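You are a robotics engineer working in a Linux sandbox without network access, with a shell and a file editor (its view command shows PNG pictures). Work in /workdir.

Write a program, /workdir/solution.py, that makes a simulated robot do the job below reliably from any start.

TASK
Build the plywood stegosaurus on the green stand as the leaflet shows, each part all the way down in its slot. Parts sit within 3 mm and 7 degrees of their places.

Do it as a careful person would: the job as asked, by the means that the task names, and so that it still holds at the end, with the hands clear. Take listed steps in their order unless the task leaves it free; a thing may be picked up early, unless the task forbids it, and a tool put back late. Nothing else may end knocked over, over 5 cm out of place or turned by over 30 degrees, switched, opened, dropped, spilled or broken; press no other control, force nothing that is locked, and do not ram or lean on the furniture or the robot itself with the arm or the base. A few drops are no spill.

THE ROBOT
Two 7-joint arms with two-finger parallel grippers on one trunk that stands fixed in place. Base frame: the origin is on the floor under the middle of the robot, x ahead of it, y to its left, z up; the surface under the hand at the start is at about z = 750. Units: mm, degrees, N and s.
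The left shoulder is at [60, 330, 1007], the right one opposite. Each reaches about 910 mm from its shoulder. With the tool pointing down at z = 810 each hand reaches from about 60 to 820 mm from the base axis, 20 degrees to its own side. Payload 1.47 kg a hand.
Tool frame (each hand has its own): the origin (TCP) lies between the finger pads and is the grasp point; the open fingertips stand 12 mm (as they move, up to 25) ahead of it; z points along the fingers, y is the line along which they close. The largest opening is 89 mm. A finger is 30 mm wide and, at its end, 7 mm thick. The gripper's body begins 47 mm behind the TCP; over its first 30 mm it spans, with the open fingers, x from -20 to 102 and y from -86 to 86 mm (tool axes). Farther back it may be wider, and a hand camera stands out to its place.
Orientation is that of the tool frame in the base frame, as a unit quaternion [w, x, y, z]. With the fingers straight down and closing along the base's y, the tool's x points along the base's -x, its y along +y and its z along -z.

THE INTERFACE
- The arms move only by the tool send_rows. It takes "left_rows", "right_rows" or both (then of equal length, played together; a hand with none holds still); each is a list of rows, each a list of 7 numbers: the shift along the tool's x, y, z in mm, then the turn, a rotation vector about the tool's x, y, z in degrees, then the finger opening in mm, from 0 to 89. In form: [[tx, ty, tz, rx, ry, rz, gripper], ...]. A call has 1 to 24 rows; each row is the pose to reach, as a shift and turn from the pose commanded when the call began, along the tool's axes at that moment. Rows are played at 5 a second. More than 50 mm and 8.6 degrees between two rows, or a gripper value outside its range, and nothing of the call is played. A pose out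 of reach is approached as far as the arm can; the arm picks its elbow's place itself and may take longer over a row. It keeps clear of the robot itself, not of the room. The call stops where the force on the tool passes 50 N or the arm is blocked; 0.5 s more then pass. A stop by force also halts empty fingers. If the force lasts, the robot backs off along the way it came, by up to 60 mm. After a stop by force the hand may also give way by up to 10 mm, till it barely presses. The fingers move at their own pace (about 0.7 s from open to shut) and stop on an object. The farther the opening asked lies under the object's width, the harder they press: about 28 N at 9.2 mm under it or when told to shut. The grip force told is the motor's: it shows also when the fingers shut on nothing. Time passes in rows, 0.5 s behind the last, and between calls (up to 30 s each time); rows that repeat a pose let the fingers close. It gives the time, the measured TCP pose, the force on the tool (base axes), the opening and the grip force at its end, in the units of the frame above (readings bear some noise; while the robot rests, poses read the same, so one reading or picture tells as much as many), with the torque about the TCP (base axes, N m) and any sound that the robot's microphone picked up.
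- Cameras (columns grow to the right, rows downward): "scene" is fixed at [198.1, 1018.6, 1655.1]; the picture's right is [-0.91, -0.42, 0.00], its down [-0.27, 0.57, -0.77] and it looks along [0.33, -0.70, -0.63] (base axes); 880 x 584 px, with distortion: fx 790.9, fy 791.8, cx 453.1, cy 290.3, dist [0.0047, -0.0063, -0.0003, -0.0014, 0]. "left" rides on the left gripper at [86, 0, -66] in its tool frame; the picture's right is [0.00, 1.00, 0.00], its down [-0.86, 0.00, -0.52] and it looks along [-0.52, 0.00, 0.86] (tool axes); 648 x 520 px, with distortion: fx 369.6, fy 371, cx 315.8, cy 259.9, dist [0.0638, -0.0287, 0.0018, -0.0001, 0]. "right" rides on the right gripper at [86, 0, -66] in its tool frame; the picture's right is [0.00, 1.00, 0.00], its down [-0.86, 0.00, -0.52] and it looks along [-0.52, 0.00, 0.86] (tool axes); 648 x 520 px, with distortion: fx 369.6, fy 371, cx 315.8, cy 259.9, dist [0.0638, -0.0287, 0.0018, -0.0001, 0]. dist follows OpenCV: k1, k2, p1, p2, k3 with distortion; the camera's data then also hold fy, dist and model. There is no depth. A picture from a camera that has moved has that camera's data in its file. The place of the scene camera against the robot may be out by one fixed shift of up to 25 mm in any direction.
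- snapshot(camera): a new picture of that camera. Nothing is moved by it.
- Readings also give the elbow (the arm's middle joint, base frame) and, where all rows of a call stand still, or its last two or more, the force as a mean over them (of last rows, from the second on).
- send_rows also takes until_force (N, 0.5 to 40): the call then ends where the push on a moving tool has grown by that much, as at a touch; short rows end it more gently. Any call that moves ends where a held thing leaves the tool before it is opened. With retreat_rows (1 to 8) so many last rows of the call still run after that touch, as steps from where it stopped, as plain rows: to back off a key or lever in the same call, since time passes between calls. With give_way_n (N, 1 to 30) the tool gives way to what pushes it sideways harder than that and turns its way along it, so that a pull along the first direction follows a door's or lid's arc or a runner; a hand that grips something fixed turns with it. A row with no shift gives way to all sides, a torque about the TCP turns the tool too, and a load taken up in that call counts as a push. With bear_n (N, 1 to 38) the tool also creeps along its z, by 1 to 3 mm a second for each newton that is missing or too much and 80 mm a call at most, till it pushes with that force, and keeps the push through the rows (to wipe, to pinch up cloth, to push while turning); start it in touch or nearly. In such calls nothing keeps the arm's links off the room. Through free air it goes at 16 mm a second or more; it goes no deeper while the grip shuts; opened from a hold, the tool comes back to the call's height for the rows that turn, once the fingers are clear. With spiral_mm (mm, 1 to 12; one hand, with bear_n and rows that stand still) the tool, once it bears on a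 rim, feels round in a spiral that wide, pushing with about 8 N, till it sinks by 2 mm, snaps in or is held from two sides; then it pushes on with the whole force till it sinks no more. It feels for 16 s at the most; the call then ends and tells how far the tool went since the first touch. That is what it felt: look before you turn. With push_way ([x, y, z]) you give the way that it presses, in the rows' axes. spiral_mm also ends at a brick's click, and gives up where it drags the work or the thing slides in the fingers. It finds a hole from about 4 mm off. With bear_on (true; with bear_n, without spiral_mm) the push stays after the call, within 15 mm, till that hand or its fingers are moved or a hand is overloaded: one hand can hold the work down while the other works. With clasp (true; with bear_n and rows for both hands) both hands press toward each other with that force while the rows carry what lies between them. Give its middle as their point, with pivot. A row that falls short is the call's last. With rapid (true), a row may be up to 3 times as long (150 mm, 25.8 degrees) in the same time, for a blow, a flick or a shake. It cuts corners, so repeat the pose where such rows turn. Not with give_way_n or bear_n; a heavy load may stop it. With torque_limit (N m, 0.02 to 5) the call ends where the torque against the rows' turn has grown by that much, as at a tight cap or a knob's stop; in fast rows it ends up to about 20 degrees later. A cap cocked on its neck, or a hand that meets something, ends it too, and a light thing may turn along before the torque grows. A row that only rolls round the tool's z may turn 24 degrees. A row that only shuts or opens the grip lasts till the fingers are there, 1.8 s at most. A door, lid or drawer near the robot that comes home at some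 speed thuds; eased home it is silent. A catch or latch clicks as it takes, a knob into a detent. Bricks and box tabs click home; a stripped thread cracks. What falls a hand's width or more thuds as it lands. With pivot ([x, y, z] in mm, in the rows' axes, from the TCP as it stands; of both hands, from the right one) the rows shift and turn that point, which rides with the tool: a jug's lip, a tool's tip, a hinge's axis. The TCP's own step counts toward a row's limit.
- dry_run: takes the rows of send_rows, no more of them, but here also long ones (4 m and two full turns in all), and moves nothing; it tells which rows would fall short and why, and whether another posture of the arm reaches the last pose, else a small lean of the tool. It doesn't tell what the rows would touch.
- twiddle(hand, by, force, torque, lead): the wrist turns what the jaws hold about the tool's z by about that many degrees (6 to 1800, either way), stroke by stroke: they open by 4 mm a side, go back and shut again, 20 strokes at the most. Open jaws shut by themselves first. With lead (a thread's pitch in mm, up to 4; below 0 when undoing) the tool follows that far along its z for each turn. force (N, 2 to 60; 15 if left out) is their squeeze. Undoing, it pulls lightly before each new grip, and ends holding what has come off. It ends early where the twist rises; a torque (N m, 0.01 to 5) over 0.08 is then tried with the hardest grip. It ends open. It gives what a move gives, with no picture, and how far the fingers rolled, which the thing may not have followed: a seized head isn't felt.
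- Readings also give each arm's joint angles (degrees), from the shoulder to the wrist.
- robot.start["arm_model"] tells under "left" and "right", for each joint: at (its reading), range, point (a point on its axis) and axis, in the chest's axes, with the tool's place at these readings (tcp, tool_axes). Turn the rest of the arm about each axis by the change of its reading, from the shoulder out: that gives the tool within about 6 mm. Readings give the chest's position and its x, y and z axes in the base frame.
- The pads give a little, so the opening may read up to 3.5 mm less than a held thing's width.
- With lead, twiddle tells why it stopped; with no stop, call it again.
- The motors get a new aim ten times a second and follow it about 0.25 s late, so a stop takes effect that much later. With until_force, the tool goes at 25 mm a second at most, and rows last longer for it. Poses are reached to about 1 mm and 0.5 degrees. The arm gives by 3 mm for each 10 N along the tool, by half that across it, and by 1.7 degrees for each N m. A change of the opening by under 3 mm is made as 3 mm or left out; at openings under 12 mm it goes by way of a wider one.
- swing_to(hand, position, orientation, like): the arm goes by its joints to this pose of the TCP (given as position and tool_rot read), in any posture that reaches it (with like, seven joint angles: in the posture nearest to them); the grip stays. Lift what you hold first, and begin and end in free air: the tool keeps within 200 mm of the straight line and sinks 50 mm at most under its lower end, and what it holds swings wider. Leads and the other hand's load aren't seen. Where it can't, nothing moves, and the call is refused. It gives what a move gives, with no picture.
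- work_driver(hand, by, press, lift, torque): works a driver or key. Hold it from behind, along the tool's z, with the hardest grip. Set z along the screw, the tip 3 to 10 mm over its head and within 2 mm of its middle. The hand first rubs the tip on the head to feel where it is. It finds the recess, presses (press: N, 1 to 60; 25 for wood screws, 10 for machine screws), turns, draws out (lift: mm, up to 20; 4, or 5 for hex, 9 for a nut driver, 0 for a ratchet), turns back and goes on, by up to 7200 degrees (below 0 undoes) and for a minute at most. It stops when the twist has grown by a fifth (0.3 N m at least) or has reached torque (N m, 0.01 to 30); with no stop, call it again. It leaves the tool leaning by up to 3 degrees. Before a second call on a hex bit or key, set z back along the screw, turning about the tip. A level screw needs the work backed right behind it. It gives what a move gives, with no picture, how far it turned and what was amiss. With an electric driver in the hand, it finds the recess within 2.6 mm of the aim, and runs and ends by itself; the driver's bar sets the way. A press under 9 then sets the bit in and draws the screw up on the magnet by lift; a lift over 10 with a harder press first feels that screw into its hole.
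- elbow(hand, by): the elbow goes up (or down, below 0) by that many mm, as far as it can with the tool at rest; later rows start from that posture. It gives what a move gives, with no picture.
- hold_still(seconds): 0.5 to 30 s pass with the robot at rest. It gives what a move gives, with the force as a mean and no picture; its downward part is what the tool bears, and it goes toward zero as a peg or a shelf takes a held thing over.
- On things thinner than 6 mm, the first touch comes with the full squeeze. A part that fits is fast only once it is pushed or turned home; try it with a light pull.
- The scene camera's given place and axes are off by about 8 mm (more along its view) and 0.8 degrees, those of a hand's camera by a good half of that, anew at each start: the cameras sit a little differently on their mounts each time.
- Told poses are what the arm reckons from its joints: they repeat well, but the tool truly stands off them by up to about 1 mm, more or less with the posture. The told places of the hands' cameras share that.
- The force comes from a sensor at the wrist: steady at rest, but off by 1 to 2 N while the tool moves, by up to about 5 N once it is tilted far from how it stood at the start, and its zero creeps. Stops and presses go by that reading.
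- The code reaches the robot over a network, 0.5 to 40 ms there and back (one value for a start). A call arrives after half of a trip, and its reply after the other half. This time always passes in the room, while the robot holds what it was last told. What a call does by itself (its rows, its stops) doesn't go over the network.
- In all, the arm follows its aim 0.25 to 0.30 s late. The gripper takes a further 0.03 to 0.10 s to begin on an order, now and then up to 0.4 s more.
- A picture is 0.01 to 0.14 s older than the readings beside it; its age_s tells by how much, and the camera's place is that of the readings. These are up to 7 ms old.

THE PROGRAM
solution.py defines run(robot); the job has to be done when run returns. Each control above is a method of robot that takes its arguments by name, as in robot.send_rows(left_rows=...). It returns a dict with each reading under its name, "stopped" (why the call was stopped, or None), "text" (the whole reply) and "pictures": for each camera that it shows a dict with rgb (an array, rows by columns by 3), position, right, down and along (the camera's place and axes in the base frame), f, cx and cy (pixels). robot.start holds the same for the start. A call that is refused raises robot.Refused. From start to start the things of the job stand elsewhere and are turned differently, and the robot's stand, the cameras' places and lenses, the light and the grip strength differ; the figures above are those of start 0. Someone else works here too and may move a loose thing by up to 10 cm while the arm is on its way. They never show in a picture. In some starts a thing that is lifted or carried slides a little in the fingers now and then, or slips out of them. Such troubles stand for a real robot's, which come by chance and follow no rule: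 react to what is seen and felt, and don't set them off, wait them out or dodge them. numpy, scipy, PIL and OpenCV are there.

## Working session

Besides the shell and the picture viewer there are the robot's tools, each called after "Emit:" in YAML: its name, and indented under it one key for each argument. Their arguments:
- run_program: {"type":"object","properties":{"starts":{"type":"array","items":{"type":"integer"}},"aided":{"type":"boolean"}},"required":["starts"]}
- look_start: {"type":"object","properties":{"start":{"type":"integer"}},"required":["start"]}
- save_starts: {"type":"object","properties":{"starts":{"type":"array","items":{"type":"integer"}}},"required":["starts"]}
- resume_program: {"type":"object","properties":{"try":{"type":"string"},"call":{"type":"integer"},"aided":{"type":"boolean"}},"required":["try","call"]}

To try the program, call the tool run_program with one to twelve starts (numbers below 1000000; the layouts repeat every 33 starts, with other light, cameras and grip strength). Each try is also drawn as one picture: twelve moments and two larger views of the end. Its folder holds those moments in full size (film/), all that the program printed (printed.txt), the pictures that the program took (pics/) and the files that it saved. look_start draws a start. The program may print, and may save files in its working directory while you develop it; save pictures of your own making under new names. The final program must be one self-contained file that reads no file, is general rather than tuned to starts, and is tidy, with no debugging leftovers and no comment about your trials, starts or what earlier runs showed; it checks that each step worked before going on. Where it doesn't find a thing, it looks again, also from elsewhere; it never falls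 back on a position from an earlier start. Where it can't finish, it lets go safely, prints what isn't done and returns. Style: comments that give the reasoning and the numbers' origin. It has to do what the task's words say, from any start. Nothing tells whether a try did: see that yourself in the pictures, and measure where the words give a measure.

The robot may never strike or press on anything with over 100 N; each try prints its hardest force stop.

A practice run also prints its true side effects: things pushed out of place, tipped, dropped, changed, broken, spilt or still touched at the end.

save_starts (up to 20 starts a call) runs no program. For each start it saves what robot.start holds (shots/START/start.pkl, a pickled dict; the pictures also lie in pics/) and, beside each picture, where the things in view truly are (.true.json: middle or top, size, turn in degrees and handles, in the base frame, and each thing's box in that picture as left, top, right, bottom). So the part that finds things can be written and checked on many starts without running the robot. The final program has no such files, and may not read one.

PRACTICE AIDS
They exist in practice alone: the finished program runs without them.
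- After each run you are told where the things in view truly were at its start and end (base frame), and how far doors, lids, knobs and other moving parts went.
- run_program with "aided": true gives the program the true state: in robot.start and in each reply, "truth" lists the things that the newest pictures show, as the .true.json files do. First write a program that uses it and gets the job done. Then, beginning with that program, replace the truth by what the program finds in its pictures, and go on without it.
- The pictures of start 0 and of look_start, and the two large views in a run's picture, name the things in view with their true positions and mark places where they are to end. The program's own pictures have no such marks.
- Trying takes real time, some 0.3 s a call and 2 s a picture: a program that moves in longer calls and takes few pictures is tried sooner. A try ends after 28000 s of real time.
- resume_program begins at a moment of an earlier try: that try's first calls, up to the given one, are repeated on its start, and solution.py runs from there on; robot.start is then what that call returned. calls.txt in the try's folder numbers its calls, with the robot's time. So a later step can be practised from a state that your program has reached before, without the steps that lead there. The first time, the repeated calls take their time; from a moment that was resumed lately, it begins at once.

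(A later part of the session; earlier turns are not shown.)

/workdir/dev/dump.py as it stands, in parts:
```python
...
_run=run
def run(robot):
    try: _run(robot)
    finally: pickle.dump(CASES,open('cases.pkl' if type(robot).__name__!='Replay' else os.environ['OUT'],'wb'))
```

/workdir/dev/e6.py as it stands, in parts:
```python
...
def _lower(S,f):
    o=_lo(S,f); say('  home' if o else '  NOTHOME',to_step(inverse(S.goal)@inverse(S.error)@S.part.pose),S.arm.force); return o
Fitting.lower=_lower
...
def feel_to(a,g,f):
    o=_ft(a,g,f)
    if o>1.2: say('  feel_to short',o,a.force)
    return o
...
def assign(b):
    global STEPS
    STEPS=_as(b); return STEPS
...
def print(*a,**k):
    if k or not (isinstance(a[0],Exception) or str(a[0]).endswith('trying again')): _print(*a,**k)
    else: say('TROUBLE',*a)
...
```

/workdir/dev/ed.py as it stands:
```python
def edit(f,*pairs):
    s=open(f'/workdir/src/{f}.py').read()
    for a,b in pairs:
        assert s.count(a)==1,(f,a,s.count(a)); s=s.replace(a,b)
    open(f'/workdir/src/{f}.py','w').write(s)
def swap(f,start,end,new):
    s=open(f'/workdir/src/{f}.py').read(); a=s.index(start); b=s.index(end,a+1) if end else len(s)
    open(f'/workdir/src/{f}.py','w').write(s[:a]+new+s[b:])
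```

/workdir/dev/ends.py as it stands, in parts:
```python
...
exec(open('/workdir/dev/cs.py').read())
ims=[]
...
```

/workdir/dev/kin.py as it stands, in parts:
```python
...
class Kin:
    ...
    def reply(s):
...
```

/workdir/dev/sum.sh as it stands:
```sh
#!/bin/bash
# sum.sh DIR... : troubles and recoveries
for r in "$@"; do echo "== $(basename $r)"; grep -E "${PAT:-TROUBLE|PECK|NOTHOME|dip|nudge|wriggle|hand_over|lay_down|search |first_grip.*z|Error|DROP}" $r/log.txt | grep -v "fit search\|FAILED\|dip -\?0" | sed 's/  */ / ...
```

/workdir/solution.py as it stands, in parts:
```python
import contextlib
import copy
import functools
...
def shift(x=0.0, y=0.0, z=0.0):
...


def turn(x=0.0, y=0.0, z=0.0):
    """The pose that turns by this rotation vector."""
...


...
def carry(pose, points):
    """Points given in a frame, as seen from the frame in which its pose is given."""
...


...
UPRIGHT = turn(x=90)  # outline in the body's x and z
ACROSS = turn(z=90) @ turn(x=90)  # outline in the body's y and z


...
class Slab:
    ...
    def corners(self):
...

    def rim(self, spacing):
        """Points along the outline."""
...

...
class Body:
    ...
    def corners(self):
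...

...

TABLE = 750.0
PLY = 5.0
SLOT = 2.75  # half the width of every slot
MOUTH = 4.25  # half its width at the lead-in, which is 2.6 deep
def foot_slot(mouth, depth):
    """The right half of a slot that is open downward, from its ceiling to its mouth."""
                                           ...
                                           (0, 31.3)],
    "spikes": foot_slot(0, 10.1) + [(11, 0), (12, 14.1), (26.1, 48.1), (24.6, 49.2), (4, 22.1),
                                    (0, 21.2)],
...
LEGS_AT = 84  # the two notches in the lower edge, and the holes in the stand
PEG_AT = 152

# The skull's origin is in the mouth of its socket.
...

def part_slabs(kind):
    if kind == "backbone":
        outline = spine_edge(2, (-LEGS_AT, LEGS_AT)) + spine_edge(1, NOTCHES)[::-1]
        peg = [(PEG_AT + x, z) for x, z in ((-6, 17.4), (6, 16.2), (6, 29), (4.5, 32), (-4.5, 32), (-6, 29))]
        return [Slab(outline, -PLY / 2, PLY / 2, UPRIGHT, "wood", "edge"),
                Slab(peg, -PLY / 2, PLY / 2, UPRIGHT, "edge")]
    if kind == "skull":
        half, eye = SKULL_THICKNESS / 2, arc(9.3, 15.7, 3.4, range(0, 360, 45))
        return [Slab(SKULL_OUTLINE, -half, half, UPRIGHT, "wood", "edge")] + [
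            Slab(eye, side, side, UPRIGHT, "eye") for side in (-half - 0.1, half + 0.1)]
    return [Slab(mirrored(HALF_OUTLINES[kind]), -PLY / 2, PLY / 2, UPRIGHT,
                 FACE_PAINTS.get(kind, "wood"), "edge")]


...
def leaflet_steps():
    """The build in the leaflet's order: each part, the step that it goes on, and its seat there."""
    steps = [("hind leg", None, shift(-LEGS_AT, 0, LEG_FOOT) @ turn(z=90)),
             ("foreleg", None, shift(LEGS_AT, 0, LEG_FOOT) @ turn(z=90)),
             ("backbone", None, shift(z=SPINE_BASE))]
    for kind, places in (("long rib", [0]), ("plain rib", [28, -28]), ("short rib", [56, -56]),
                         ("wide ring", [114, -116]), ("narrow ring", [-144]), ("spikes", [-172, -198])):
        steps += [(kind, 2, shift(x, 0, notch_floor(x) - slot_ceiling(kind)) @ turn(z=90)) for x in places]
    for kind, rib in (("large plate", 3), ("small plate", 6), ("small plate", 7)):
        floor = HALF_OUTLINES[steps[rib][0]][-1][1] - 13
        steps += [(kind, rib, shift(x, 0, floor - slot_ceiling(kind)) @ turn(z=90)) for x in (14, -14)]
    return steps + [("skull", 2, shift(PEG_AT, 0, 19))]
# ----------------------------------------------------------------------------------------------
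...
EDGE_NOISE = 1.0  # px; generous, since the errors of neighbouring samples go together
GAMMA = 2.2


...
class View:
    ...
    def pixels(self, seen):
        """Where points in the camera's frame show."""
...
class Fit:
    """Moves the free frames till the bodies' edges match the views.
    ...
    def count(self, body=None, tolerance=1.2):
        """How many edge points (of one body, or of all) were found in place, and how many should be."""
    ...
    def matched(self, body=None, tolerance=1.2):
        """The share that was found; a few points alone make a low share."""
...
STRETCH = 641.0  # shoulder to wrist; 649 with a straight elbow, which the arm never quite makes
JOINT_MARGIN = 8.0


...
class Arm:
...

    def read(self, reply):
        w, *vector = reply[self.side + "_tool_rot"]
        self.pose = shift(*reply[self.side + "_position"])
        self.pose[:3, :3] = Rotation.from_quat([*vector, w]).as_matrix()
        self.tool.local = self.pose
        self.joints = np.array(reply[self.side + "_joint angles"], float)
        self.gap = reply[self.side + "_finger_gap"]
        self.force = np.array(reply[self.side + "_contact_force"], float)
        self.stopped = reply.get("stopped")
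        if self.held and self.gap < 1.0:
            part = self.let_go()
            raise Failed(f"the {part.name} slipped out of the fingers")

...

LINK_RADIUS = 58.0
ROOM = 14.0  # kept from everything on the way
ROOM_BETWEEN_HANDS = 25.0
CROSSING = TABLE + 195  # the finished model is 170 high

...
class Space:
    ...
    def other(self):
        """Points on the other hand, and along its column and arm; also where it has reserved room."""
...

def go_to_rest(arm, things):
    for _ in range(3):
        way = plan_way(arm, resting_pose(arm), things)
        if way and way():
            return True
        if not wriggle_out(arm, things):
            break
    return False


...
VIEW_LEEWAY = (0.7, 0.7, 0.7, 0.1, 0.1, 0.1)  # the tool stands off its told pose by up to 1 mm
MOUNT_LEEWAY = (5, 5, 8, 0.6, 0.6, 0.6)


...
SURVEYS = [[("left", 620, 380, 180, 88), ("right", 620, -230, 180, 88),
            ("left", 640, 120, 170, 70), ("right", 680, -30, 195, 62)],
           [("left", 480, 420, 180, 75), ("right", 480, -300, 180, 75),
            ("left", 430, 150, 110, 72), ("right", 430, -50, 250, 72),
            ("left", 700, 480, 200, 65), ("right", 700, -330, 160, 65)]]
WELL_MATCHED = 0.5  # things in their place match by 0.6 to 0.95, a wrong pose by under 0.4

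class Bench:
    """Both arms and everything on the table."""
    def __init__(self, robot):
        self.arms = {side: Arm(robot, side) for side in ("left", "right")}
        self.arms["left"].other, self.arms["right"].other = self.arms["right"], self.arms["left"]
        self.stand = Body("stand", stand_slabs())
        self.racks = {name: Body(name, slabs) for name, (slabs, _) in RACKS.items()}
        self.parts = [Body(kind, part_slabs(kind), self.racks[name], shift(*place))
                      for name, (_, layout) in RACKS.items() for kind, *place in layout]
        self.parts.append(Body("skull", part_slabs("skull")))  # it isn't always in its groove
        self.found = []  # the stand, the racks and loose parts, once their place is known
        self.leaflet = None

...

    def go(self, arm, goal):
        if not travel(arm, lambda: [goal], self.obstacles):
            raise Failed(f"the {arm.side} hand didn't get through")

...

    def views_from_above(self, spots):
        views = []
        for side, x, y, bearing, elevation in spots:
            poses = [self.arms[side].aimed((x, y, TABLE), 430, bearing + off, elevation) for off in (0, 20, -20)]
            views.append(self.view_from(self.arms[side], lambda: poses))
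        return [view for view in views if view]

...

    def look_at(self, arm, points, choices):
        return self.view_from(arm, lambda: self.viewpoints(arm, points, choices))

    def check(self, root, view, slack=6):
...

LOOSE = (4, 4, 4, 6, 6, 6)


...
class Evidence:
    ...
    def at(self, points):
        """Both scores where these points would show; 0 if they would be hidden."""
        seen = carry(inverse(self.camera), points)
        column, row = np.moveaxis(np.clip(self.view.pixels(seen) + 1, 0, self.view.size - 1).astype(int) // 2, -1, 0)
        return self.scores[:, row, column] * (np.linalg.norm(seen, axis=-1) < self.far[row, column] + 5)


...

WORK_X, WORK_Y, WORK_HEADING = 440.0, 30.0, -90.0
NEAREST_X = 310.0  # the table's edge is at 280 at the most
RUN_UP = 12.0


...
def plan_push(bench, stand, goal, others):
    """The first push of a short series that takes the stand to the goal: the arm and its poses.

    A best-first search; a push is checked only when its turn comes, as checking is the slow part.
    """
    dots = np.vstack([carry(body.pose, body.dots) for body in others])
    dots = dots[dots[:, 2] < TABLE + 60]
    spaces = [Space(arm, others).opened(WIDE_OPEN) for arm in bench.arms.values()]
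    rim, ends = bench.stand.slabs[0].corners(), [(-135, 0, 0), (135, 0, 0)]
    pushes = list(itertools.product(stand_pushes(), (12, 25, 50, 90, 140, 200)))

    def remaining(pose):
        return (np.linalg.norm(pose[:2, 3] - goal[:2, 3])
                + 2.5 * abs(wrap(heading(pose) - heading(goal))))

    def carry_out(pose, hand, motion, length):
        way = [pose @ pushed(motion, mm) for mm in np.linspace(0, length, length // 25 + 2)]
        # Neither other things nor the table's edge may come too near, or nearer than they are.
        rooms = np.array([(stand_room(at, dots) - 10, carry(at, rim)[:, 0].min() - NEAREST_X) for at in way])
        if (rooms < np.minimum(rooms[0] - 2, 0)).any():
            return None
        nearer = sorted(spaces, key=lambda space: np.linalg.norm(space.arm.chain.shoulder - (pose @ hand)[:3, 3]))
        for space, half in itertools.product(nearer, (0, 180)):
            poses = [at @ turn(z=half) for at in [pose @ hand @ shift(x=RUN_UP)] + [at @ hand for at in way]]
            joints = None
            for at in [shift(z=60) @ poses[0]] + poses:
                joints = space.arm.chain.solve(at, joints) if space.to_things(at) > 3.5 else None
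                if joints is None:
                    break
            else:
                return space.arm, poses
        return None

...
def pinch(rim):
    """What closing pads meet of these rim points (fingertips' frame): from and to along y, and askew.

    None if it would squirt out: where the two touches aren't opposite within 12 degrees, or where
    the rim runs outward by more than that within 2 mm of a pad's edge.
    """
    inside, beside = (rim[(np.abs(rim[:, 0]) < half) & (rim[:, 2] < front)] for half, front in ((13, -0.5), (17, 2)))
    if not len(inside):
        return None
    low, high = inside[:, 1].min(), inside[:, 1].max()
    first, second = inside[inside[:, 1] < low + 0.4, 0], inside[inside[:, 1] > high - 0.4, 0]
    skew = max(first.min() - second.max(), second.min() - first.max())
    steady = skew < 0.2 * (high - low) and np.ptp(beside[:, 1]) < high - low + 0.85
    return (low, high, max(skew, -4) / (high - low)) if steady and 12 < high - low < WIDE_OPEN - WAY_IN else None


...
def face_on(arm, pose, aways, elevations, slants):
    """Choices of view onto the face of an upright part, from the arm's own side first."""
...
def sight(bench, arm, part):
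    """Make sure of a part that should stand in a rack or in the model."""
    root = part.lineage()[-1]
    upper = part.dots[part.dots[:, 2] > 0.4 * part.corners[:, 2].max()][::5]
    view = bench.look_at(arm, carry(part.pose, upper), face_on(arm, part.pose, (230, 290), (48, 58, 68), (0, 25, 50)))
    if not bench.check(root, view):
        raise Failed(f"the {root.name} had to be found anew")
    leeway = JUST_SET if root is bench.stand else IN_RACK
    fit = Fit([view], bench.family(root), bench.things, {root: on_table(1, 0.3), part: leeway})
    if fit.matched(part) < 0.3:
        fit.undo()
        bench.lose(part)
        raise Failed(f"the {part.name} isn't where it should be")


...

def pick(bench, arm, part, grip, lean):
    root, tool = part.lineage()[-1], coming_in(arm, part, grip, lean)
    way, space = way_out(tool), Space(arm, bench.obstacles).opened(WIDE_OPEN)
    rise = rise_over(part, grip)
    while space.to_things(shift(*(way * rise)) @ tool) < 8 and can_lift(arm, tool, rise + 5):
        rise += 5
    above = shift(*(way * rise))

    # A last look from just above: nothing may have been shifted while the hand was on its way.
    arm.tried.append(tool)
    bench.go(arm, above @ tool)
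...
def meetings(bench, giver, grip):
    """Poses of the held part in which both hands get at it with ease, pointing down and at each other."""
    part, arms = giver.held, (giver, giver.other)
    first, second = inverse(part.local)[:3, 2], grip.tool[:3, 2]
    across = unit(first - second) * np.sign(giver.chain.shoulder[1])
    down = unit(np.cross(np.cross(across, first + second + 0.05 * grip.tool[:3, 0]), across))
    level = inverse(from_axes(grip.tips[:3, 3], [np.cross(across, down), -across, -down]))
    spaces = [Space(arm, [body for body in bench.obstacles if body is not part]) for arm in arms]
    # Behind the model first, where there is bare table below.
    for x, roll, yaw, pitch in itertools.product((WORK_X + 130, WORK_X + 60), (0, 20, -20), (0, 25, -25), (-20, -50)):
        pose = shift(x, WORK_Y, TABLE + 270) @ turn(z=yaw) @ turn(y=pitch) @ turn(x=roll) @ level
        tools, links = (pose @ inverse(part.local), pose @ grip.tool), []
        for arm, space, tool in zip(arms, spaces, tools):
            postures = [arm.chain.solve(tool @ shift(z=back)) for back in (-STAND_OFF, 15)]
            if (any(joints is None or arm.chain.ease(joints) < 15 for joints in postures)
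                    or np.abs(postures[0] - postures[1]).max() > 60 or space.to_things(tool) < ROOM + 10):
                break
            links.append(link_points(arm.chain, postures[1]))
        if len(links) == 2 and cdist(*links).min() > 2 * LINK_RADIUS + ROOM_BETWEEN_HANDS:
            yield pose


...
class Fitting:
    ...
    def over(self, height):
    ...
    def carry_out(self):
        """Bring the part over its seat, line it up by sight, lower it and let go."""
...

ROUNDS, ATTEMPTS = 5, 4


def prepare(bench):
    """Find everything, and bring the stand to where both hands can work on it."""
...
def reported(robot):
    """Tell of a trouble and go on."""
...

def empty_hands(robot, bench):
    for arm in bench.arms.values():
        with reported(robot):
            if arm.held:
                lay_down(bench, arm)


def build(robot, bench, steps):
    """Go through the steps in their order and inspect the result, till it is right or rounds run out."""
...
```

```bash
cd /workdir && cp -r src /tmp/src_031 && python3 - <<'E'
exec(open('dev/ed.py').read())
edit('10_geometry',('import contextlib\n','''"""Builds the plywood stegosaurus on its green stand, in the leaflet's order.

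Everything on the table is known by its shape and is found by fitting that shape's edges to the
pictures of the two hand cameras. The stand is first pushed to where both hands reach it. Then each
part is checked where it stands, taken by its faces, lined up over its slot by sight, eased down,
let go and measured. A part that slips or isn't in its place is searched for and taken again, if
need be by way of the other hand. At the end the whole model is measured once more.

Units are mm, degrees, N and s. Poses are in the robot's base frame unless a comment says otherwise.
"""

import contextlib
'''))
edit('20_shapes',("ACROSS = turn(z=90) @ turn(x=90)  # outline in the body's y and z\n",''))
import re
for f in ('25_kit',):
    s=open(f'src/{f}.py').read(); open(f'src/{f}.py','w').write(s.replace('"spikes"','"spike fork"'))
edit('25_kit',
('''    "spike fork": foot_slot(0, 10.1) + [(11, 0), (12, 14.1), (26.1, 48.1), (24.6, 49.2), (4, 22.1),
                                    (0, 21.2)],''','''    "spike fork": foot_slot(0, 10.1) + [(11, 0), (12, 14.1), (26.1, 48.1), (24.6, 49.2), (4, 22.1),
                                        (0, 21.2)],'''),
('TABLE = 750.0\nPLY = 5.0\n','TABLE = 750.0  # the height of the top that everything stands on\nPLY = 5.0  # the thickness of all parts but the skull\n'),
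('PEG_AT = 152\n','PEG_AT = 152  # the peg on the neck that takes the skull\n'),
('def part_slabs(kind):\n','def part_slabs(kind):\n    """The shape of a part. Cut edges are darker than faces, and so is the peg all over."""\n'),
('''("wide ring", [114, -116]), ("narrow ring", [-144]), ("spike fork", [-172, -198])):''','''("wide ring", [114, -116]), ("narrow ring", [-144]), ("spike fork", [-172, -198])):'''),
('''    return steps + [("skull", 2, shift(PEG_AT, 0, 19))]''','''    return steps + [("skull", 2, shift(PEG_AT, 0, 19))]  # there the peg meets the end of its socket'''),
)
edit('30_vision',('GAMMA = 2.2\n','GAMMA = 2.2  # as in sRGB; a blurred edge lies midway in light, not in pixel values\n'))
edit('40_arm',
('        self.force = np.array(reply[self.side + "_contact_force"], float)\n',''),
('JOINT_MARGIN = 8.0\n',"JOINT_MARGIN = 8.0  # kept from the joints' limits, since the robot picks its elbow's place itself\n"),
('    def read(self, reply):\n','    def read(self, reply):\n        """Take in the readings. Fingers that have shut further than on plywood have lost their part."""\n'),
)
edit('45_travel',
('LINK_RADIUS = 58.0\n','LINK_RADIUS = 58.0  # encloses the thickest link\n'),
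('ROOM_BETWEEN_HANDS = 25.0\n',"ROOM_BETWEEN_HANDS = 25.0  # more, as the arms' model is good to only 6 mm each\n"),
('def go_to_rest(arm, things):\n','def go_to_rest(arm, things):\n    """Whether the arm gets out of the way."""\n'),
)
edit('50_finding',
('MOUNT_LEEWAY = (5, 5, 8, 0.6, 0.6, 0.6)\n',"MOUNT_LEEWAY = (5, 5, 8, 0.6, 0.6, 0.6)  # a good half of the scene camera's 8 mm and 0.8 degrees\n"))
edit('55_bench',
("  # it isn't always in its groove","  # it counts as loose, and is searched for"),
("WELL_MATCHED = 0.5  # things in their place match by 0.6 to 0.95, a wrong pose by under 0.4","WELL_MATCHED = 0.5  # a share of the edges: shadows cost up to 0.4, and chance alone gives less than that"),
('''    def go(self, arm, goal):
''','''    def go(self, arm, goal):
        """Take a hand to a pose, clear of all that is known."""
'''),
('''    def views_from_above(self, spots):
''','''    def views_from_above(self, spots):
        """Pictures for one list of SURVEYS."""
'''),
('''    def look_at(self, arm, points, choices):
''','''    def look_at(self, arm, points, choices):
        """A picture that shows these points, or None."""
'''),
)
edit('58_search',('LOOSE = (4, 4, 4, 6, 6, 6)\n','LOOSE = (4, 4, 4, 6, 6, 6)  # how far a pose that comes from colours alone may be off\n'),
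('''        column, row = np.moveaxis(np.clip(self.view.pixels(seen) + 1, 0, self.view.size - 1).astype(int) // 2, -1, 0)
''','''        pixels = np.clip(self.view.pixels(seen) + 1, 0, self.view.size - 1).astype(int)
        column, row = np.moveaxis(pixels // 2, -1, 0)
'''))
edit('60_stand',
('''    rim, ends = bench.stand.slabs[0].corners(), [(-135, 0, 0), (135, 0, 0)]
''','''    rim = bench.stand.slabs[0].corners()
'''),
('WORK_X, WORK_Y, WORK_HEADING = 440.0, 30.0, -90.0\n','WORK_X, WORK_Y, WORK_HEADING = 440.0, 30.0, -90.0  # both hands reach head and tail there, upright\n'),
("NEAREST_X = 310.0  # the table's edge is at 280 at the most\n","NEAREST_X = 310.0  # nothing is pushed nearer to the robot, as the table ends 30 mm or more from there\n"),
('RUN_UP = 12.0\n','RUN_UP = 12.0  # the fingers come down this far from the stand\n'),
('''    def carry_out(pose, hand, motion, length):
''','''    def carry_out(pose, hand, motion, length):
        """The arm that can make this push, with its poses; or None."""
'''))
edit('65_grasping',
('''    inside, beside = (rim[(np.abs(rim[:, 0]) < half) & (rim[:, 2] < front)] for half, front in ((13, -0.5), (17, 2)))
''','''    inside, beside = (rim[(np.abs(rim[:, 0]) < half) & (rim[:, 2] < front)]
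                      for half, front in ((13, -0.5), (17, 2)))
'''))
edit('70_handling',
('def pick(bench, arm, part, grip, lean):\n','def pick(bench, arm, part, grip, lean):\n    """Come down round the part, grip it and draw it out. The opening tells whether it is held."""\n'),
('''    view = bench.look_at(arm, carry(part.pose, upper), face_on(arm, part.pose, (230, 290), (48, 58, 68), (0, 25, 50)))
''','''    choices = face_on(arm, part.pose, (230, 290), (48, 58, 68), (0, 25, 50))
    view = bench.look_at(arm, carry(part.pose, upper), choices)
'''))
edit('80_run',
('''def run(robot):
    bench = Bench(robot)
    steps = assign(bench)
    with reported(robot):
        prepare(bench)
        build(robot, bench, steps)
''','''def run(robot):
    """Do the job, take both hands clear and tell how it stands."""
    bench = Bench(robot)
    steps = assign(bench)
    for _ in range(ATTEMPTS):
        with reported(robot):
            prepare(bench)
            build(robot, bench, steps)
            break
'''),
('ROUNDS, ATTEMPTS = 5, 4\n','ROUNDS, ATTEMPTS = 5, 4  # passes through the leaflet, and tries at one step in each\n'),
('''def empty_hands(robot, bench):
''','''def empty_hands(robot, bench):
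    """Lay down whatever is still held after a step that has failed."""
'''))
E
cat > dev/build.sh <<'E'
#!/bin/bash
# usage: build.sh [extra files...]
cd /workdir
python3 - "$@" <<'P'
import glob,sys
files=sorted(glob.glob('src/[0-9]*.py'))+sys.argv[1:]
open('solution.py','w').write('\n\n\n'.join(open(f).read().strip('\n') for f in files)+'\n')
P
python3 -m py_compile solution.py && wc -l solution.py; rm -rf __pycache__
E
sed -i 's/,S\.arm\.force)/)/; s/,o,a\.force)/,o)/' dev/e6.py; grep -n "force" dev/e6.py dev/dump.py | cut -c1-140; dev/build.sh; grep -n "spikes" solution.py; awk 'length>116{print FILENAME": "FNR": "length}' solution.py; python3 - <<'E'
import re
s=open('/workdir/solution.py').read()
print(len(re.findall(r'\n{4,}',s)), len(s))
for m in re.finditer(r'(?i)\b(trial|start \d|run \d|earlier run|practice|debug)\w*',s): print(s[:m.start()].count('\n')+1, s[max(0,m.start()-40):m.end()+30].replace('\n','|'))
E
```

```text
dev/e6.py:30:    a=S.arm; n=len(REC.log); o=_pk(S,s,e,f); L=[l for l in REC.log[n:] if l[1].get('until_force')]
2481 solution.py
solution.py: 2103: 118
0 123696
1412 t covers the most evidence, by repeated trial and selection."""|    slab, r
2085 urn(y=angle) @ inverse(pad)|            trial = Fit(views, [part], scene, {
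2086 pacing=5)|            best = max(best, (trial.matched(part), part.local), k
```

```bash
cd /workdir && python3 - <<'E'
exec(open('dev/ed.py').read())
edit('70_handling',('''    for x, roll, yaw, pitch in itertools.product((WORK_X + 130, WORK_X + 60), (0, 20, -20), (0, 25, -25), (-20, -50)):
        pose = shift(x, WORK_Y, TABLE + 270) @''','''    for behind, roll, yaw, pitch in itertools.product((130, 60), (0, 20, -20), (0, 25, -25), (-20, -50)):
        pose = shift(WORK_X + behind, WORK_Y, TABLE + 270) @'''))
edit('58_search',('by repeated trial and selection','by varying the best ones again and again'))
edit('70_handling',('trial = Fit(','other = Fit('),('(trial.matched(part)','(other.matched(part)'))
E
dev/build.sh dev/harness.py dev/dump.py dev/e6.py; awk 'length>116{print FILENAME": "FNR": "length}' solution.py | head -3
```

```text
2649 solution.py
solution.py: 2514: 184
solution.py: 2543: 157
solution.py: 2544: 134
```

Emit:
run_program:
  starts: [21,25,26,27,28,29,30,31,32]

```text
start 21: the program ran to its end; ended at 1455 s after 1041 calls; force stops 0; side effects: none; picture: runs/032_start21/film.png
truly, at the start (base frame, mm): model stand middle [566.0, 3.0, 760.0], turned 124.0 degrees; hind leg frame middle [749.0, 466.0, 815.0], turned -3.0 degrees; foreleg frame middle [745.0, 386.0, 808.0], turned -3.0 degrees; short rib middle [559.0, 354.0, 787.0], turned -3.0 degrees; small back plate middle [625.0, -234.0, 779.0], turned -84.0 degrees; small back plate middle [684.0, -308.0, 779.0], turned -84.0 degrees; plain rib middle [657.0, 470.0, 790.0], turned -3.0 degrees; long rib middle [747.0, 426.0, 796.0], turned -3.0 degrees; large back plate middle [634.0, -313.0, 784.0], turned -84.0 degrees; large back plate middle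 [725.0, -223.0, 784.0], turned -84.0 degrees; plain rib middle [743.0, 346.0, 790.0], turned -3.0 degrees; short rib middle [655.0, 430.0, 787.0], turned -3.0 degrees; small back plate middle [675.0, -228.0, 779.0], turned -84.0 degrees; small back plate middle [733.0, -302.0, 779.0], turned -84.0 degrees; wide bone ring middle [561.0, 394.0, 777.0], turned -3.0 degrees; wide bone ring middle [651.0, 350.0, 777.0], turned -3.0 degrees
truly, at the end (base frame, mm): model stand middle [446.0, 15.0, 760.0], turned -91.0 degrees; hind leg frame middle [449.0, 99.0, 817.0], turned -1.0 degrees; foreleg frame middle [445.0, -69.0, 810.0], turned -1.0 degrees; short rib middle [446.0, -41.0, 851.0], turned -2.0 degrees; small back plate middle [435.0, 72.0, 886.0], turned -92.0 degrees; small back plate middle [463.0, 70.0, 886.0], turned -92.0 degrees; plain rib middle [447.0, 43.0, 856.0], turned -2.0 degrees; long rib middle [447.0, 15.0, 853.0], turned -1.0 degrees; large back plate middle [433.0, 15.0, 894.0], turned -91.0 degrees; large back plate middle [461.0, 15.0, 894.0], turned -93.0 degrees; plain rib middle [446.0, -13.0, 853.0], turned -1.0 degrees; short rib middle [448.0, 71.0, 859.0], turned -2.0 degrees; small back plate middle [432.0, -41.0, 878.0], turned -90.0 degrees; small back plate middle [460.0, -41.0, 878.0], turned -94.0 degrees; wide bone ring middle [450.0, 131.0, 849.0], turned -1.0 degrees; wide bone ring middle [444.0, -99.0, 829.0], turned -1.0 degrees
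The stegosaurus is built.
real 1573 cpu 190

start 25: the program ran to its end; ended at 1764 s after 1246 calls; force stops 0; side effects: none; picture: runs/032_start25/film.png
truly, at the start (base frame, mm): model stand middle [510.0, 31.0, 760.0], turned 57.0 degrees; hind leg frame middle [689.0, 494.0, 815.0], turned 5.0 degrees; foreleg frame middle [696.0, 415.0, 808.0], turned 5.0 degrees; short rib middle [516.0, 359.0, 787.0], turned 5.0 degrees; small back plate middle [591.0, -211.0, 779.0], turned -86.0 degrees; small back plate middle [647.0, -287.0, 779.0], turned -86.0 degrees; plain rib middle [598.0, 486.0, 790.0], turned 5.0 degrees; long rib middle [693.0, 454.0, 796.0], turned 5.0 degrees; large back plate middle [597.0, -291.0, 784.0], turned -86.0 degrees; large back plate middle [691.0, -204.0, 784.0], turned -86.0 degrees; plain rib middle [700.0, 375.0, 790.0], turned 5.0 degrees; short rib middle [601.0, 447.0, 787.0], turned 5.0 degrees; small back plate middle [641.0, -208.0, 779.0], turned -86.0 degrees; small back plate middle [697.0, -284.0, 779.0], turned -86.0 degrees; wide bone ring middle [513.0, 399.0, 777.0], turned 5.0 degrees; wide bone ring middle [608.0, 367.0, 777.0], turned 5.0 degrees
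truly, at the end (base frame, mm): model stand middle [436.0, 37.0, 760.0], turned -87.0 degrees; hind leg frame middle [431.0, 121.0, 817.0], turned 3.0 degrees; foreleg frame middle [441.0, -47.0, 810.0], turned 3.0 degrees; short rib middle [439.0, -19.0, 851.0], turned 4.0 degrees; small back plate middle [418.0, 93.0, 886.0], turned -87.0 degrees; small back plate middle [446.0, 93.0, 886.0], turned -87.0 degrees; plain rib middle [434.0, 65.0, 856.0], turned 4.0 degrees; long rib middle [436.0, 37.0, 853.0], turned 1.0 degrees; large back plate middle [422.0, 37.0, 894.0], turned -87.0 degrees; large back plate middle [450.0, 37.0, 894.0], turned -89.0 degrees; plain rib middle [437.0, 9.0, 853.0], turned 4.0 degrees; short rib middle [432.0, 93.0, 859.0], turned 2.0 degrees; small back plate middle [425.0, -20.0, 878.0], turned -86.0 degrees; small back plate middle [453.0, -18.0, 878.0], turned -86.0 degrees; wide bone ring middle [428.0, 152.0, 849.0], turned 4.0 degrees; wide bone ring middle [442.0, -77.0, 829.0], turned 4.0 degrees
The stegosaurus is built.
real 1808 cpu 230

start 26: the program ran to its end; ended at 1716 s after 1239 calls; force stops 0; side effects: none; picture: runs/032_start26/film.png
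truly, at the start (base frame, mm): model stand middle [532.0, 108.0, 760.0], turned -101.0 degrees; hind leg frame middle [753.0, 473.0, 815.0], turned 2.0 degrees; foreleg frame middle [756.0, 394.0, 808.0], turned 2.0 degrees; short rib middle [574.0, 346.0, 787.0], turned 2.0 degrees; small back plate middle [610.0, -177.0, 779.0], turned -97.0 degrees; small back plate middle [650.0, -262.0, 779.0], turned -97.0 degrees; plain rib middle [661.0, 470.0, 790.0], turned 2.0 degrees; long rib middle [755.0, 433.0, 796.0], turned 2.0 degrees; large back plate middle [601.0, -256.0, 784.0], turned -97.0 degrees; large back plate middle [710.0, -189.0, 784.0], turned -97.0 degrees; plain rib middle [758.0, 354.0, 790.0], turned 2.0 degrees; short rib middle [663.0, 430.0, 787.0], turned 2.0 degrees; small back plate middle [660.0, -183.0, 779.0], turned -97.0 degrees; small back plate middle [700.0, -268.0, 779.0], turned -97.0 degrees; wide bone ring middle [573.0, 386.0, 777.0], turned 2.0 degrees; wide bone ring middle [666.0, 350.0, 777.0], turned 2.0 degrees
truly, at the end (base frame, mm): model stand middle [446.0, 32.0, 760.0], turned -93.0 degrees; hind leg frame middle [450.0, 116.0, 817.0], turned -3.0 degrees; foreleg frame middle [442.0, -52.0, 810.0], turned -3.0 degrees; short rib middle [443.0, -24.0, 851.0], turned -3.0 degrees; small back plate middle [435.0, 88.0, 886.0], turned -93.0 degrees; small back plate middle [463.0, 87.0, 886.0], turned -93.0 degrees; plain rib middle [447.0, 60.0, 856.0], turned -3.0 degrees; long rib middle [446.0, 32.0, 853.0], turned -3.0 degrees; large back plate middle [432.0, 33.0, 894.0], turned -92.0 degrees; large back plate middle [460.0, 31.0, 894.0], turned -93.0 degrees; plain rib middle [445.0, 3.0, 853.0], turned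 -3.0 degrees; short rib middle [449.0, 88.0, 859.0], turned 178.0 degrees; small back plate middle [429.0, -24.0, 878.0], turned 88.0 degrees; small back plate middle [457.0, -25.0, 878.0], turned -93.0 degrees; wide bone ring middle [452.0, 147.0, 849.0], turned -3.0 degrees; wide bone ring middle [440.0, -83.0, 829.0], turned -3.0 degrees
The stegosaurus is built.
real 1793 cpu 239

start 27: the program ran to its end; ended at 1595 s after 1120 calls; force stops 0; side effects: none; picture: runs/032_start27/film.png
truly, at the start (base frame, mm): model stand middle [536.0, 72.0, 760.0], turned 123.0 degrees; hind leg frame middle [736.0, 528.0, 815.0], turned -3.0 degrees; foreleg frame middle [732.0, 449.0, 808.0], turned -3.0 degrees; short rib middle [546.0, 418.0, 787.0], turned -3.0 degrees; small back plate middle [624.0, -131.0, 779.0], turned -89.0 degrees; small back plate middle [676.0, -210.0, 779.0], turned -89.0 degrees; plain rib middle [644.0, 533.0, 790.0], turned -3.0 degrees; long rib middle [734.0, 489.0, 796.0], turned -3.0 degrees; large back plate middle [626.0, -211.0, 784.0], turned -89.0 degrees; large back plate middle [724.0, -128.0, 784.0], turned -89.0 degrees; plain rib middle [730.0, 409.0, 790.0], turned -3.0 degrees; short rib middle [642.0, 493.0, 787.0], turned -3.0 degrees; small back plate middle [674.0, -130.0, 779.0], turned -89.0 degrees; small back plate middle [726.0, -208.0, 779.0], turned -89.0 degrees; wide bone ring middle [548.0, 458.0, 777.0], turned -3.0 degrees; wide bone ring middle [638.0, 414.0, 777.0], turned -3.0 degrees
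truly, at the end (base frame, mm): model stand middle [455.0, 37.0, 760.0], turned -89.0 degrees; hind leg frame middle [453.0, 121.0, 817.0], turned 1.0 degrees; foreleg frame middle [457.0, -47.0, 810.0], turned 1.0 degrees; short rib middle [456.0, -19.0, 851.0], turned 2.0 degrees; small back plate middle [440.0, 93.0, 886.0], turned -87.0 degrees; small back plate middle [468.0, 94.0, 886.0], turned -91.0 degrees; plain rib middle [455.0, 65.0, 856.0], turned 1.0 degrees; long rib middle [455.0, 37.0, 853.0], turned 2.0 degrees; large back plate middle [441.0, 36.0, 894.0], turned -89.0 degrees; large back plate middle [469.0, 37.0, 894.0], turned -88.0 degrees; plain rib middle [456.0, 9.0, 853.0], turned 2.0 degrees; short rib middle [454.0, 93.0, 859.0], turned 1.0 degrees; small back plate middle [442.0, -19.0, 878.0], turned -88.0 degrees; small back plate middle [471.0, -19.0, 878.0], turned -88.0 degrees; wide bone ring middle [452.0, 153.0, 849.0], turned 1.0 degrees; wide bone ring middle [458.0, -77.0, 829.0], turned 1.0 degrees
The stegosaurus is built.
real 1651 cpu 203

start 28: the program ran to its end; ended at 1429 s after 1043 calls; force stops 0; side effects: none; picture: runs/032_start28/film.png
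truly, at the start (base frame, mm): model stand middle [622.0, 125.0, 760.0], turned -87.0 degrees; hind leg frame middle [760.0, 544.0, 815.0], turned 3.0 degrees; foreleg frame middle [764.0, 464.0, 808.0], turned 3.0 degrees; short rib middle [582.0, 415.0, 787.0], turned 3.0 degrees; small back plate middle [686.0, -147.0, 779.0], turned -101.0 degrees; small back plate middle [721.0, -235.0, 779.0], turned -101.0 degrees; plain rib middle [668.0, 539.0, 790.0], turned 3.0 degrees; long rib middle [762.0, 504.0, 796.0], turned 3.0 degrees; large back plate middle [672.0, -226.0, 784.0], turned -101.0 degrees; large back plate middle [785.0, -166.0, 784.0], turned -101.0 degrees; plain rib middle [766.0, 424.0, 790.0], turned 3.0 degrees; short rib middle [670.0, 499.0, 787.0], turned 3.0 degrees; small back plate middle [736.0, -157.0, 779.0], turned -101.0 degrees; small back plate middle [770.0, -244.0, 779.0], turned -101.0 degrees; wide bone ring middle [580.0, 455.0, 777.0], turned 3.0 degrees; wide bone ring middle [674.0, 419.0, 777.0], turned 3.0 degrees
truly, at the end (base frame, mm): model stand middle [438.0, 9.0, 760.0], turned -89.0 degrees; hind leg frame middle [437.0, 92.0, 817.0], turned 1.0 degrees; foreleg frame middle [440.0, -76.0, 810.0], turned 1.0 degrees; short rib middle [439.0, -47.0, 851.0], turned 1.0 degrees; small back plate middle [424.0, 64.0, 886.0], turned -89.0 degrees; small back plate middle [452.0, 64.0, 886.0], turned -89.0 degrees; plain rib middle [438.0, 37.0, 856.0], turned 1.0 degrees; long rib middle [439.0, 9.0, 853.0], turned 0.0 degrees; large back plate middle [425.0, 9.0, 894.0], turned -89.0 degrees; large back plate middle [453.0, 9.0, 894.0], turned -90.0 degrees; plain rib middle [439.0, -20.0, 853.0], turned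 1.0 degrees; short rib middle [438.0, 64.0, 859.0], turned 1.0 degrees; small back plate middle [425.0, -48.0, 878.0], turned -89.0 degrees; small back plate middle [453.0, -47.0, 878.0], turned -90.0 degrees; wide bone ring middle [437.0, 124.0, 849.0], turned 1.0 degrees; wide bone ring middle [440.0, -105.0, 829.0], turned 0.0 degrees
The stegosaurus is built.
real 1585 cpu 195

start 29: the program ran to its end; ended at 1353 s after 1000 calls; force stops 0; side effects: none; picture: runs/032_start29/film.png
truly, at the start (base frame, mm): model stand middle [596.0, 157.0, 760.0], turned -7.0 degrees; hind leg frame middle [774.0, 529.0, 815.0], turned 1.0 degrees; foreleg frame middle [775.0, 449.0, 808.0], turned 1.0 degrees; short rib middle [591.0, 407.0, 787.0], turned 1.0 degrees; small back plate middle [607.0, -184.0, 779.0], turned -80.0 degrees; small back plate middle [669.0, -255.0, 779.0], turned -80.0 degrees; plain rib middle [682.0, 528.0, 790.0], turned 1.0 degrees; long rib middle [774.0, 489.0, 796.0], turned 1.0 degrees; large back plate middle [620.0, -263.0, 784.0], turned -80.0 degrees; large back plate middle [705.0, -167.0, 784.0], turned -80.0 degrees; plain rib middle [775.0, 409.0, 790.0], turned 1.0 degrees; short rib middle [682.0, 488.0, 787.0], turned 1.0 degrees; small back plate middle [656.0, -176.0, 779.0], turned -80.0 degrees; small back plate middle [719.0, -246.0, 779.0], turned -80.0 degrees; wide bone ring middle [591.0, 447.0, 777.0], turned 1.0 degrees; wide bone ring middle [683.0, 408.0, 777.0], turned 1.0 degrees
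truly, at the end (base frame, mm): model stand middle [445.0, 16.0, 760.0], turned -91.0 degrees; hind leg frame middle [447.0, 100.0, 817.0], turned -2.0 degrees; foreleg frame middle [442.0, -68.0, 810.0], turned -2.0 degrees; short rib middle [443.0, -40.0, 851.0], turned -2.0 degrees; small back plate middle [433.0, 73.0, 886.0], turned -92.0 degrees; small back plate middle [461.0, 71.0, 886.0], turned -93.0 degrees; plain rib middle [446.0, 44.0, 856.0], turned -2.0 degrees; long rib middle [445.0, 16.0, 853.0], turned -2.0 degrees; large back plate middle [431.0, 16.0, 894.0], turned -92.0 degrees; large back plate middle [459.0, 15.0, 894.0], turned -92.0 degrees; plain rib middle [444.0, -12.0, 853.0], turned -2.0 degrees; short rib middle [447.0, 72.0, 859.0], turned -3.0 degrees; small back plate middle [429.0, -39.0, 878.0], turned -92.0 degrees; small back plate middle [457.0, -41.0, 878.0], turned -92.0 degrees; wide bone ring middle [448.0, 132.0, 849.0], turned -2.0 degrees; wide bone ring middle [441.0, -98.0, 829.0], turned -2.0 degrees
The stegosaurus is built.
real 1464 cpu 182

start 30: the program ran to its end; ended at 1408 s after 1025 calls; force stops 0; side effects: none; picture: runs/032_start30/film.png
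truly, at the start (base frame, mm): model stand middle [495.0, 71.0, 760.0], turned 2.0 degrees; hind leg frame middle [731.0, 465.0, 815.0], turned -3.0 degrees; foreleg frame middle [727.0, 385.0, 808.0], turned -3.0 degrees; short rib middle [541.0, 355.0, 787.0], turned -3.0 degrees; small back plate middle [568.0, -246.0, 779.0], turned -100.0 degrees; small back plate middle [604.0, -333.0, 779.0], turned -100.0 degrees; plain rib middle [639.0, 470.0, 790.0], turned -3.0 degrees; long rib middle [729.0, 425.0, 796.0], turned -3.0 degrees; large back plate middle [555.0, -325.0, 784.0], turned -100.0 degrees; large back plate middle [667.0, -263.0, 784.0], turned -100.0 degrees; plain rib middle [725.0, 345.0, 790.0], turned -3.0 degrees; short rib middle [637.0, 430.0, 787.0], turned -3.0 degrees; small back plate middle [618.0, -254.0, 779.0], turned -100.0 degrees; small back plate middle [653.0, -341.0, 779.0], turned -100.0 degrees; wide bone ring middle [543.0, 395.0, 777.0], turned -3.0 degrees; wide bone ring middle [633.0, 350.0, 777.0], turned -3.0 degrees
truly, at the end (base frame, mm): model stand middle [455.0, 52.0, 760.0], turned -88.0 degrees; hind leg frame middle [452.0, 136.0, 817.0], turned 2.0 degrees; foreleg frame middle [457.0, -32.0, 810.0], turned 2.0 degrees; short rib middle [456.0, -4.0, 851.0], turned 2.0 degrees; small back plate middle [439.0, 108.0, 886.0], turned -88.0 degrees; small back plate middle [467.0, 109.0, 886.0], turned -88.0 degrees; plain rib middle [453.0, 80.0, 856.0], turned 2.0 degrees; long rib middle [454.0, 52.0, 853.0], turned 2.0 degrees; large back plate middle [440.0, 52.0, 894.0], turned -88.0 degrees; large back plate middle [468.0, 53.0, 894.0], turned -88.0 degrees; plain rib middle [455.0, 24.0, 853.0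], turned 2.0 degrees; short rib middle [453.0, 108.0, 859.0], turned 2.0 degrees; small back plate middle [442.0, -4.0, 878.0], turned -88.0 degrees; small back plate middle [470.0, -3.0, 878.0], turned -88.0 degrees; wide bone ring middle [451.0, 168.0, 849.0], turned 2.0 degrees; wide bone ring middle [458.0, -62.0, 829.0], turned 2.0 degrees
The stegosaurus is built.
real 1502 cpu 186

start 31: the program ran to its end; ended at 1570 s after 1123 calls; force stops 0; side effects: none; picture: runs/032_start31/film.png
truly, at the start (base frame, mm): model stand middle [531.0, 99.0, 760.0], turned 168.0 degrees; hind leg frame middle [767.0, 474.0, 815.0], turned -5.0 degrees; foreleg frame middle [760.0, 394.0, 808.0], turned -5.0 degrees; short rib middle [573.0, 369.0, 787.0], turned -5.0 degrees; small back plate middle [644.0, -202.0, 779.0], turned -90.0 degrees; small back plate middle [694.0, -281.0, 779.0], turned -90.0 degrees; plain rib middle [675.0, 481.0, 790.0], turned -5.0 degrees; long rib middle [763.0, 434.0, 796.0], turned -5.0 degrees; large back plate middle [644.0, -282.0, 784.0], turned -90.0 degrees; large back plate middle [744.0, -201.0, 784.0], turned -90.0 degrees; plain rib middle [757.0, 354.0, 790.0], turned -5.0 degrees; short rib middle [672.0, 442.0, 787.0], turned -5.0 degrees; small back plate middle [694.0, -201.0, 779.0], turned -90.0 degrees; small back plate middle [744.0, -281.0, 779.0], turned -90.0 degrees; wide bone ring middle [577.0, 409.0, 777.0], turned -5.0 degrees; wide bone ring middle [665.0, 362.0, 777.0], turned -5.0 degrees
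truly, at the end (base frame, mm): model stand middle [450.0, 28.0, 760.0], turned -91.0 degrees; hind leg frame middle [452.0, 112.0, 817.0], turned -1.0 degrees; foreleg frame middle [448.0, -56.0, 810.0], turned -1.0 degrees; short rib middle [449.0, -28.0, 851.0], turned -1.0 degrees; small back plate middle [438.0, 84.0, 886.0], turned -91.0 degrees; small back plate middle [465.0, 83.0, 886.0], turned -92.0 degrees; plain rib middle [451.0, 55.0, 856.0], turned -1.0 degrees; long rib middle [450.0, 27.0, 853.0], turned -1.0 degrees; large back plate middle [436.0, 27.0, 894.0], turned -91.0 degrees; large back plate middle [464.0, 27.0, 894.0], turned -91.0 degrees; plain rib middle [450.0, -1.0, 853.0], turned -1.0 degrees; short rib middle [451.0, 84.0, 859.0], turned -1.0 degrees; small back plate middle [435.0, -28.0, 878.0], turned -91.0 degrees; small back plate middle [463.0, -29.0, 878.0], turned -91.0 degrees; wide bone ring middle [452.0, 144.0, 849.0], turned -1.0 degrees; wide bone ring middle [448.0, -86.0, 829.0], turned -1.0 degrees
The stegosaurus is built.
real 1657 cpu 209

start 32: the program ran to its end; ended at 1452 s after 1060 calls; force stops 0; side effects: none; picture: runs/032_start32/film.png
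truly, at the start (base frame, mm): model stand middle [549.0, 27.0, 760.0], turned 16.0 degrees; hind leg frame middle [734.0, 471.0, 815.0], turned -6.0 degrees; foreleg frame middle [726.0, 391.0, 808.0], turned -6.0 degrees; short rib middle [538.0, 371.0, 787.0], turned -6.0 degrees; small back plate middle [592.0, -198.0, 779.0], turned -83.0 degrees; small back plate middle [652.0, -271.0, 779.0], turned -83.0 degrees; plain rib middle [643.0, 481.0, 790.0], turned -6.0 degrees; long rib middle [730.0, 431.0, 796.0], turned -6.0 degrees; large back plate middle [603.0, -277.0, 784.0], turned -83.0 degrees; large back plate middle [691.0, -185.0, 784.0], turned -83.0 degrees; plain rib middle [721.0, 352.0, 790.0], turned -6.0 degrees; short rib middle [638.0, 441.0, 787.0], turned -6.0 degrees; small back plate middle [642.0, -192.0, 779.0], turned -83.0 degrees; small back plate middle [702.0, -264.0, 779.0], turned -83.0 degrees; wide bone ring middle [543.0, 411.0, 777.0], turned -6.0 degrees; wide bone ring middle [630.0, 362.0, 777.0], turned -6.0 degrees
truly, at the end (base frame, mm): model stand middle [432.0, 26.0, 760.0], turned -91.0 degrees; hind leg frame middle [434.0, 110.0, 817.0], turned -1.0 degrees; foreleg frame middle [430.0, -58.0, 810.0], turned -1.0 degrees; short rib middle [430.0, -30.0, 851.0], turned -4.0 degrees; small back plate middle [420.0, 83.0, 886.0], turned -92.0 degrees; small back plate middle [447.0, 81.0, 886.0], turned -92.0 degrees; plain rib middle [432.0, 54.0, 856.0], turned -2.0 degrees; long rib middle [432.0, 26.0, 853.0], turned -1.0 degrees; large back plate middle [418.0, 26.0, 894.0], turned -91.0 degrees; large back plate middle [446.0, 25.0, 894.0], turned -91.0 degrees; plain rib middle [431.0, -2.0, 853.0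], turned -2.0 degrees; short rib middle [434.0, 82.0, 859.0], turned -3.0 degrees; small back plate middle [416.0, -29.0, 878.0], turned -92.0 degrees; small back plate middle [445.0, -31.0, 878.0], turned -94.0 degrees; wide bone ring middle [435.0, 142.0, 849.0], turned -2.0 degrees; wide bone ring middle [429.0, -88.0, 829.0], turned -1.0 degrees
The stegosaurus is built.
real 1565 cpu 197
```

```bash
cd /workdir; cp -r src /tmp/src_032; dev/sum.sh runs/032*; for r in runs/032*; do grep INSPECT $r/log.txt | tail -1 | python3 -c "
import sys,re
v=[tuple(map(float,x.split('/'))) for x in re.findall(r'[\d.]+/[\d.]+',sys.stdin.read())]
print(len(v),max((a,i) for i,(a,b) in enumerate(v)),max((b,i) for i,(a,b) in enumerate(v)))"; done; python3 dev/ends.py 032
```

```text
== 032_start21
[41] search skull n [ 1 -0 -0] mid [ 526 -203 761] ;[982] search skull n [ 1 -0 -0] mid [ 526 -203 762] ;
== 032_start25
[42] search skull n [ 0 -0 0] mid [ 519 -293 770] ;[220] PECK hind leg True 3 ['4.0', '3.5', '3.7', '3.0', '0.0'];[544] ! wide ring has slid too far in the fingers;[554] lay_down ;[554] ! wide ring can't be handed over as it is held;[556] wriggle_out True left [ 6 10 3 82 3 78 -28] ;[582] search wide ring n [ 0 -0 1] mid [548 220 752] ;[582] first_grip left w39 ;[598] ! wide ring slipped out of the fingers;[622] search wide ring n [ 0 0 -1] mid [565 29 752] ;[622] first_grip left w39 ;[656] hand_over right 5 ;[992] ! small plate slipped out of the fingers;[1016] search small plate n [ 0 -0 -1 ] mid [518 -77 752] ;[1016] first_grip right w40 ;[1051] hand_over left 5 ;[1187] search skull n [ 0 -0 0 ] mid [ 518 -292 770] ;
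== 032_start26
[41] search skull n [-0 0 -0] mid [ 743 -252 770] ;[157] PECK hind leg True 3 ['2.5', '-0.9'];[410] PECK short rib True 3 ['8.1', '-0.2'];[441] ! short rib has slid too far in the fingers;[450] lay_down ;[450] ! short rib can't be handed over as it is held;[475] search short rib n [0 0 1] mid [584 101 752] ;[475] first_grip left w52 ;[486] ! short rib slipped out of the fingers;[511] search short rib n [0 0 1] mid [594 165 752] ;[511] first_grip left w52 ;[545] hand_over right 5 ;[917] ! small plate slipped out of the fingers;[944] search small plate n [ 0 -0 0] mid [506 -21 764 ] ;[944] first_grip right w39 ;[955] ! fingers missed the small plate;[979] search small plate n [-0 0 -0] mid [514 -14 762] ;[979] first_grip right w40 ;[1014] hand_over left 5 ;[1150] search skull n [ 0 -0 1 ] mid [ 766 -261 757] ;[1150] first_grip right w54 ;[1187] hand_over left 15 ;
== 032_start27
[41] search skull n [ 0 -1 0] mid [ 530 -197 766] ;[615] ! narrow ring slipped out of the fingers;[640] search narrow ring n [-0 0 1] mid [561 518 769] ;[640] first_grip left w33 ;[678] hand_over right 5 ;[1059] search skull n [ 0 -1 0] mid [ 528 -196 766] ;
== 032_start28
[41] search skull n [ 0 -0 0 ] mid [ 629 -177 770] ;[239] wriggle_out False left [ 13 68 0 25 -0 85 -84] ;[239] ! left hand didn't get through;[240] wriggle_out False left [ 13 68 1 24 -1 87 -84] ;[240] ! left hand didn't get through;[241] wriggle_out False left [ 14 72 0 17 -0 90 -84] ;[241] ! left hand didn't get through;[242] wriggle_out False left [ 14 67 0 22 -0 89 -84] ;[242] ! left hand didn't get through;[242] ! backbone hasn't gone into its place;[243] wriggle_out False left [ 14 63 0 28 -0 87 -84] ;[243] !re is no room to lay the backbone down;[245] wriggle_out True left [ 19 6 -3 82 -0 77 -32] ;[292] PECK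 backbone True 3 ['3.2', '3.2', '3.2', '3.6', '-0.3'];[984] search skull n [ 0 -0 0] mid [ 629 -177 770] ;
== 032_start29
[42] search skull n [-0 -0 0] mid [ 754 -176 768] ;[939] search skull n [-0 -0 0 ] mid [ 753 -176 768 ] ;
== 032_start30
[41] search skull n [-0 -0 -0] mid [ 483 -194 764] ;[964] search skull n [-0 -0 0 ] mid [ 481 -198 766] ;
== 032_start31
[41] search skull n [ 0 -0 0 ] mid [ 548 -202 766] ;[587] ! narrow ring slipped out of the fingers;[612] search narrow ring n [ 0 0 -1] mid [470 226 752] ;[623] nudge ;[623] !re was no way to grip the narrow ring;[648] search narrow ring n [-0 -0 -1 ] mid [525 231 752 ] ;[648] first_grip left w35 ;[683] hand_over right 5 ;[1064] search skull n [ 0 -0 0 ] mid [ 548 -201 766 ] ;
== 032_start32
[41] search skull n [-0 -0 0] mid [ 740 -274 770] ;[219] PECK foreleg True 3 ['4.2', '4.5', '-0.4'];[494] ! wide ring slipped out of the fingers;[518] search wide ring n [-0 -1 0] mid [537 152 769] ;[997] search skull n [-0 -0 0] mid [ 746 -272 768] ;
20 (1.1, 6) (2.4, 19)
20 (1.1, 6) (3.7, 19)
20 (1.6, 6) (3.8, 19)
20 (1.5, 6) (3.6, 19)
20 (1.3, 6) (3.7, 19)
20 (1.2, 6) (3.7, 19)
20 (1.3, 6) (2.0, 17)
20 (1.3, 6) (4.0, 19)
20 (1.3, 6) (3.7, 19)
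```

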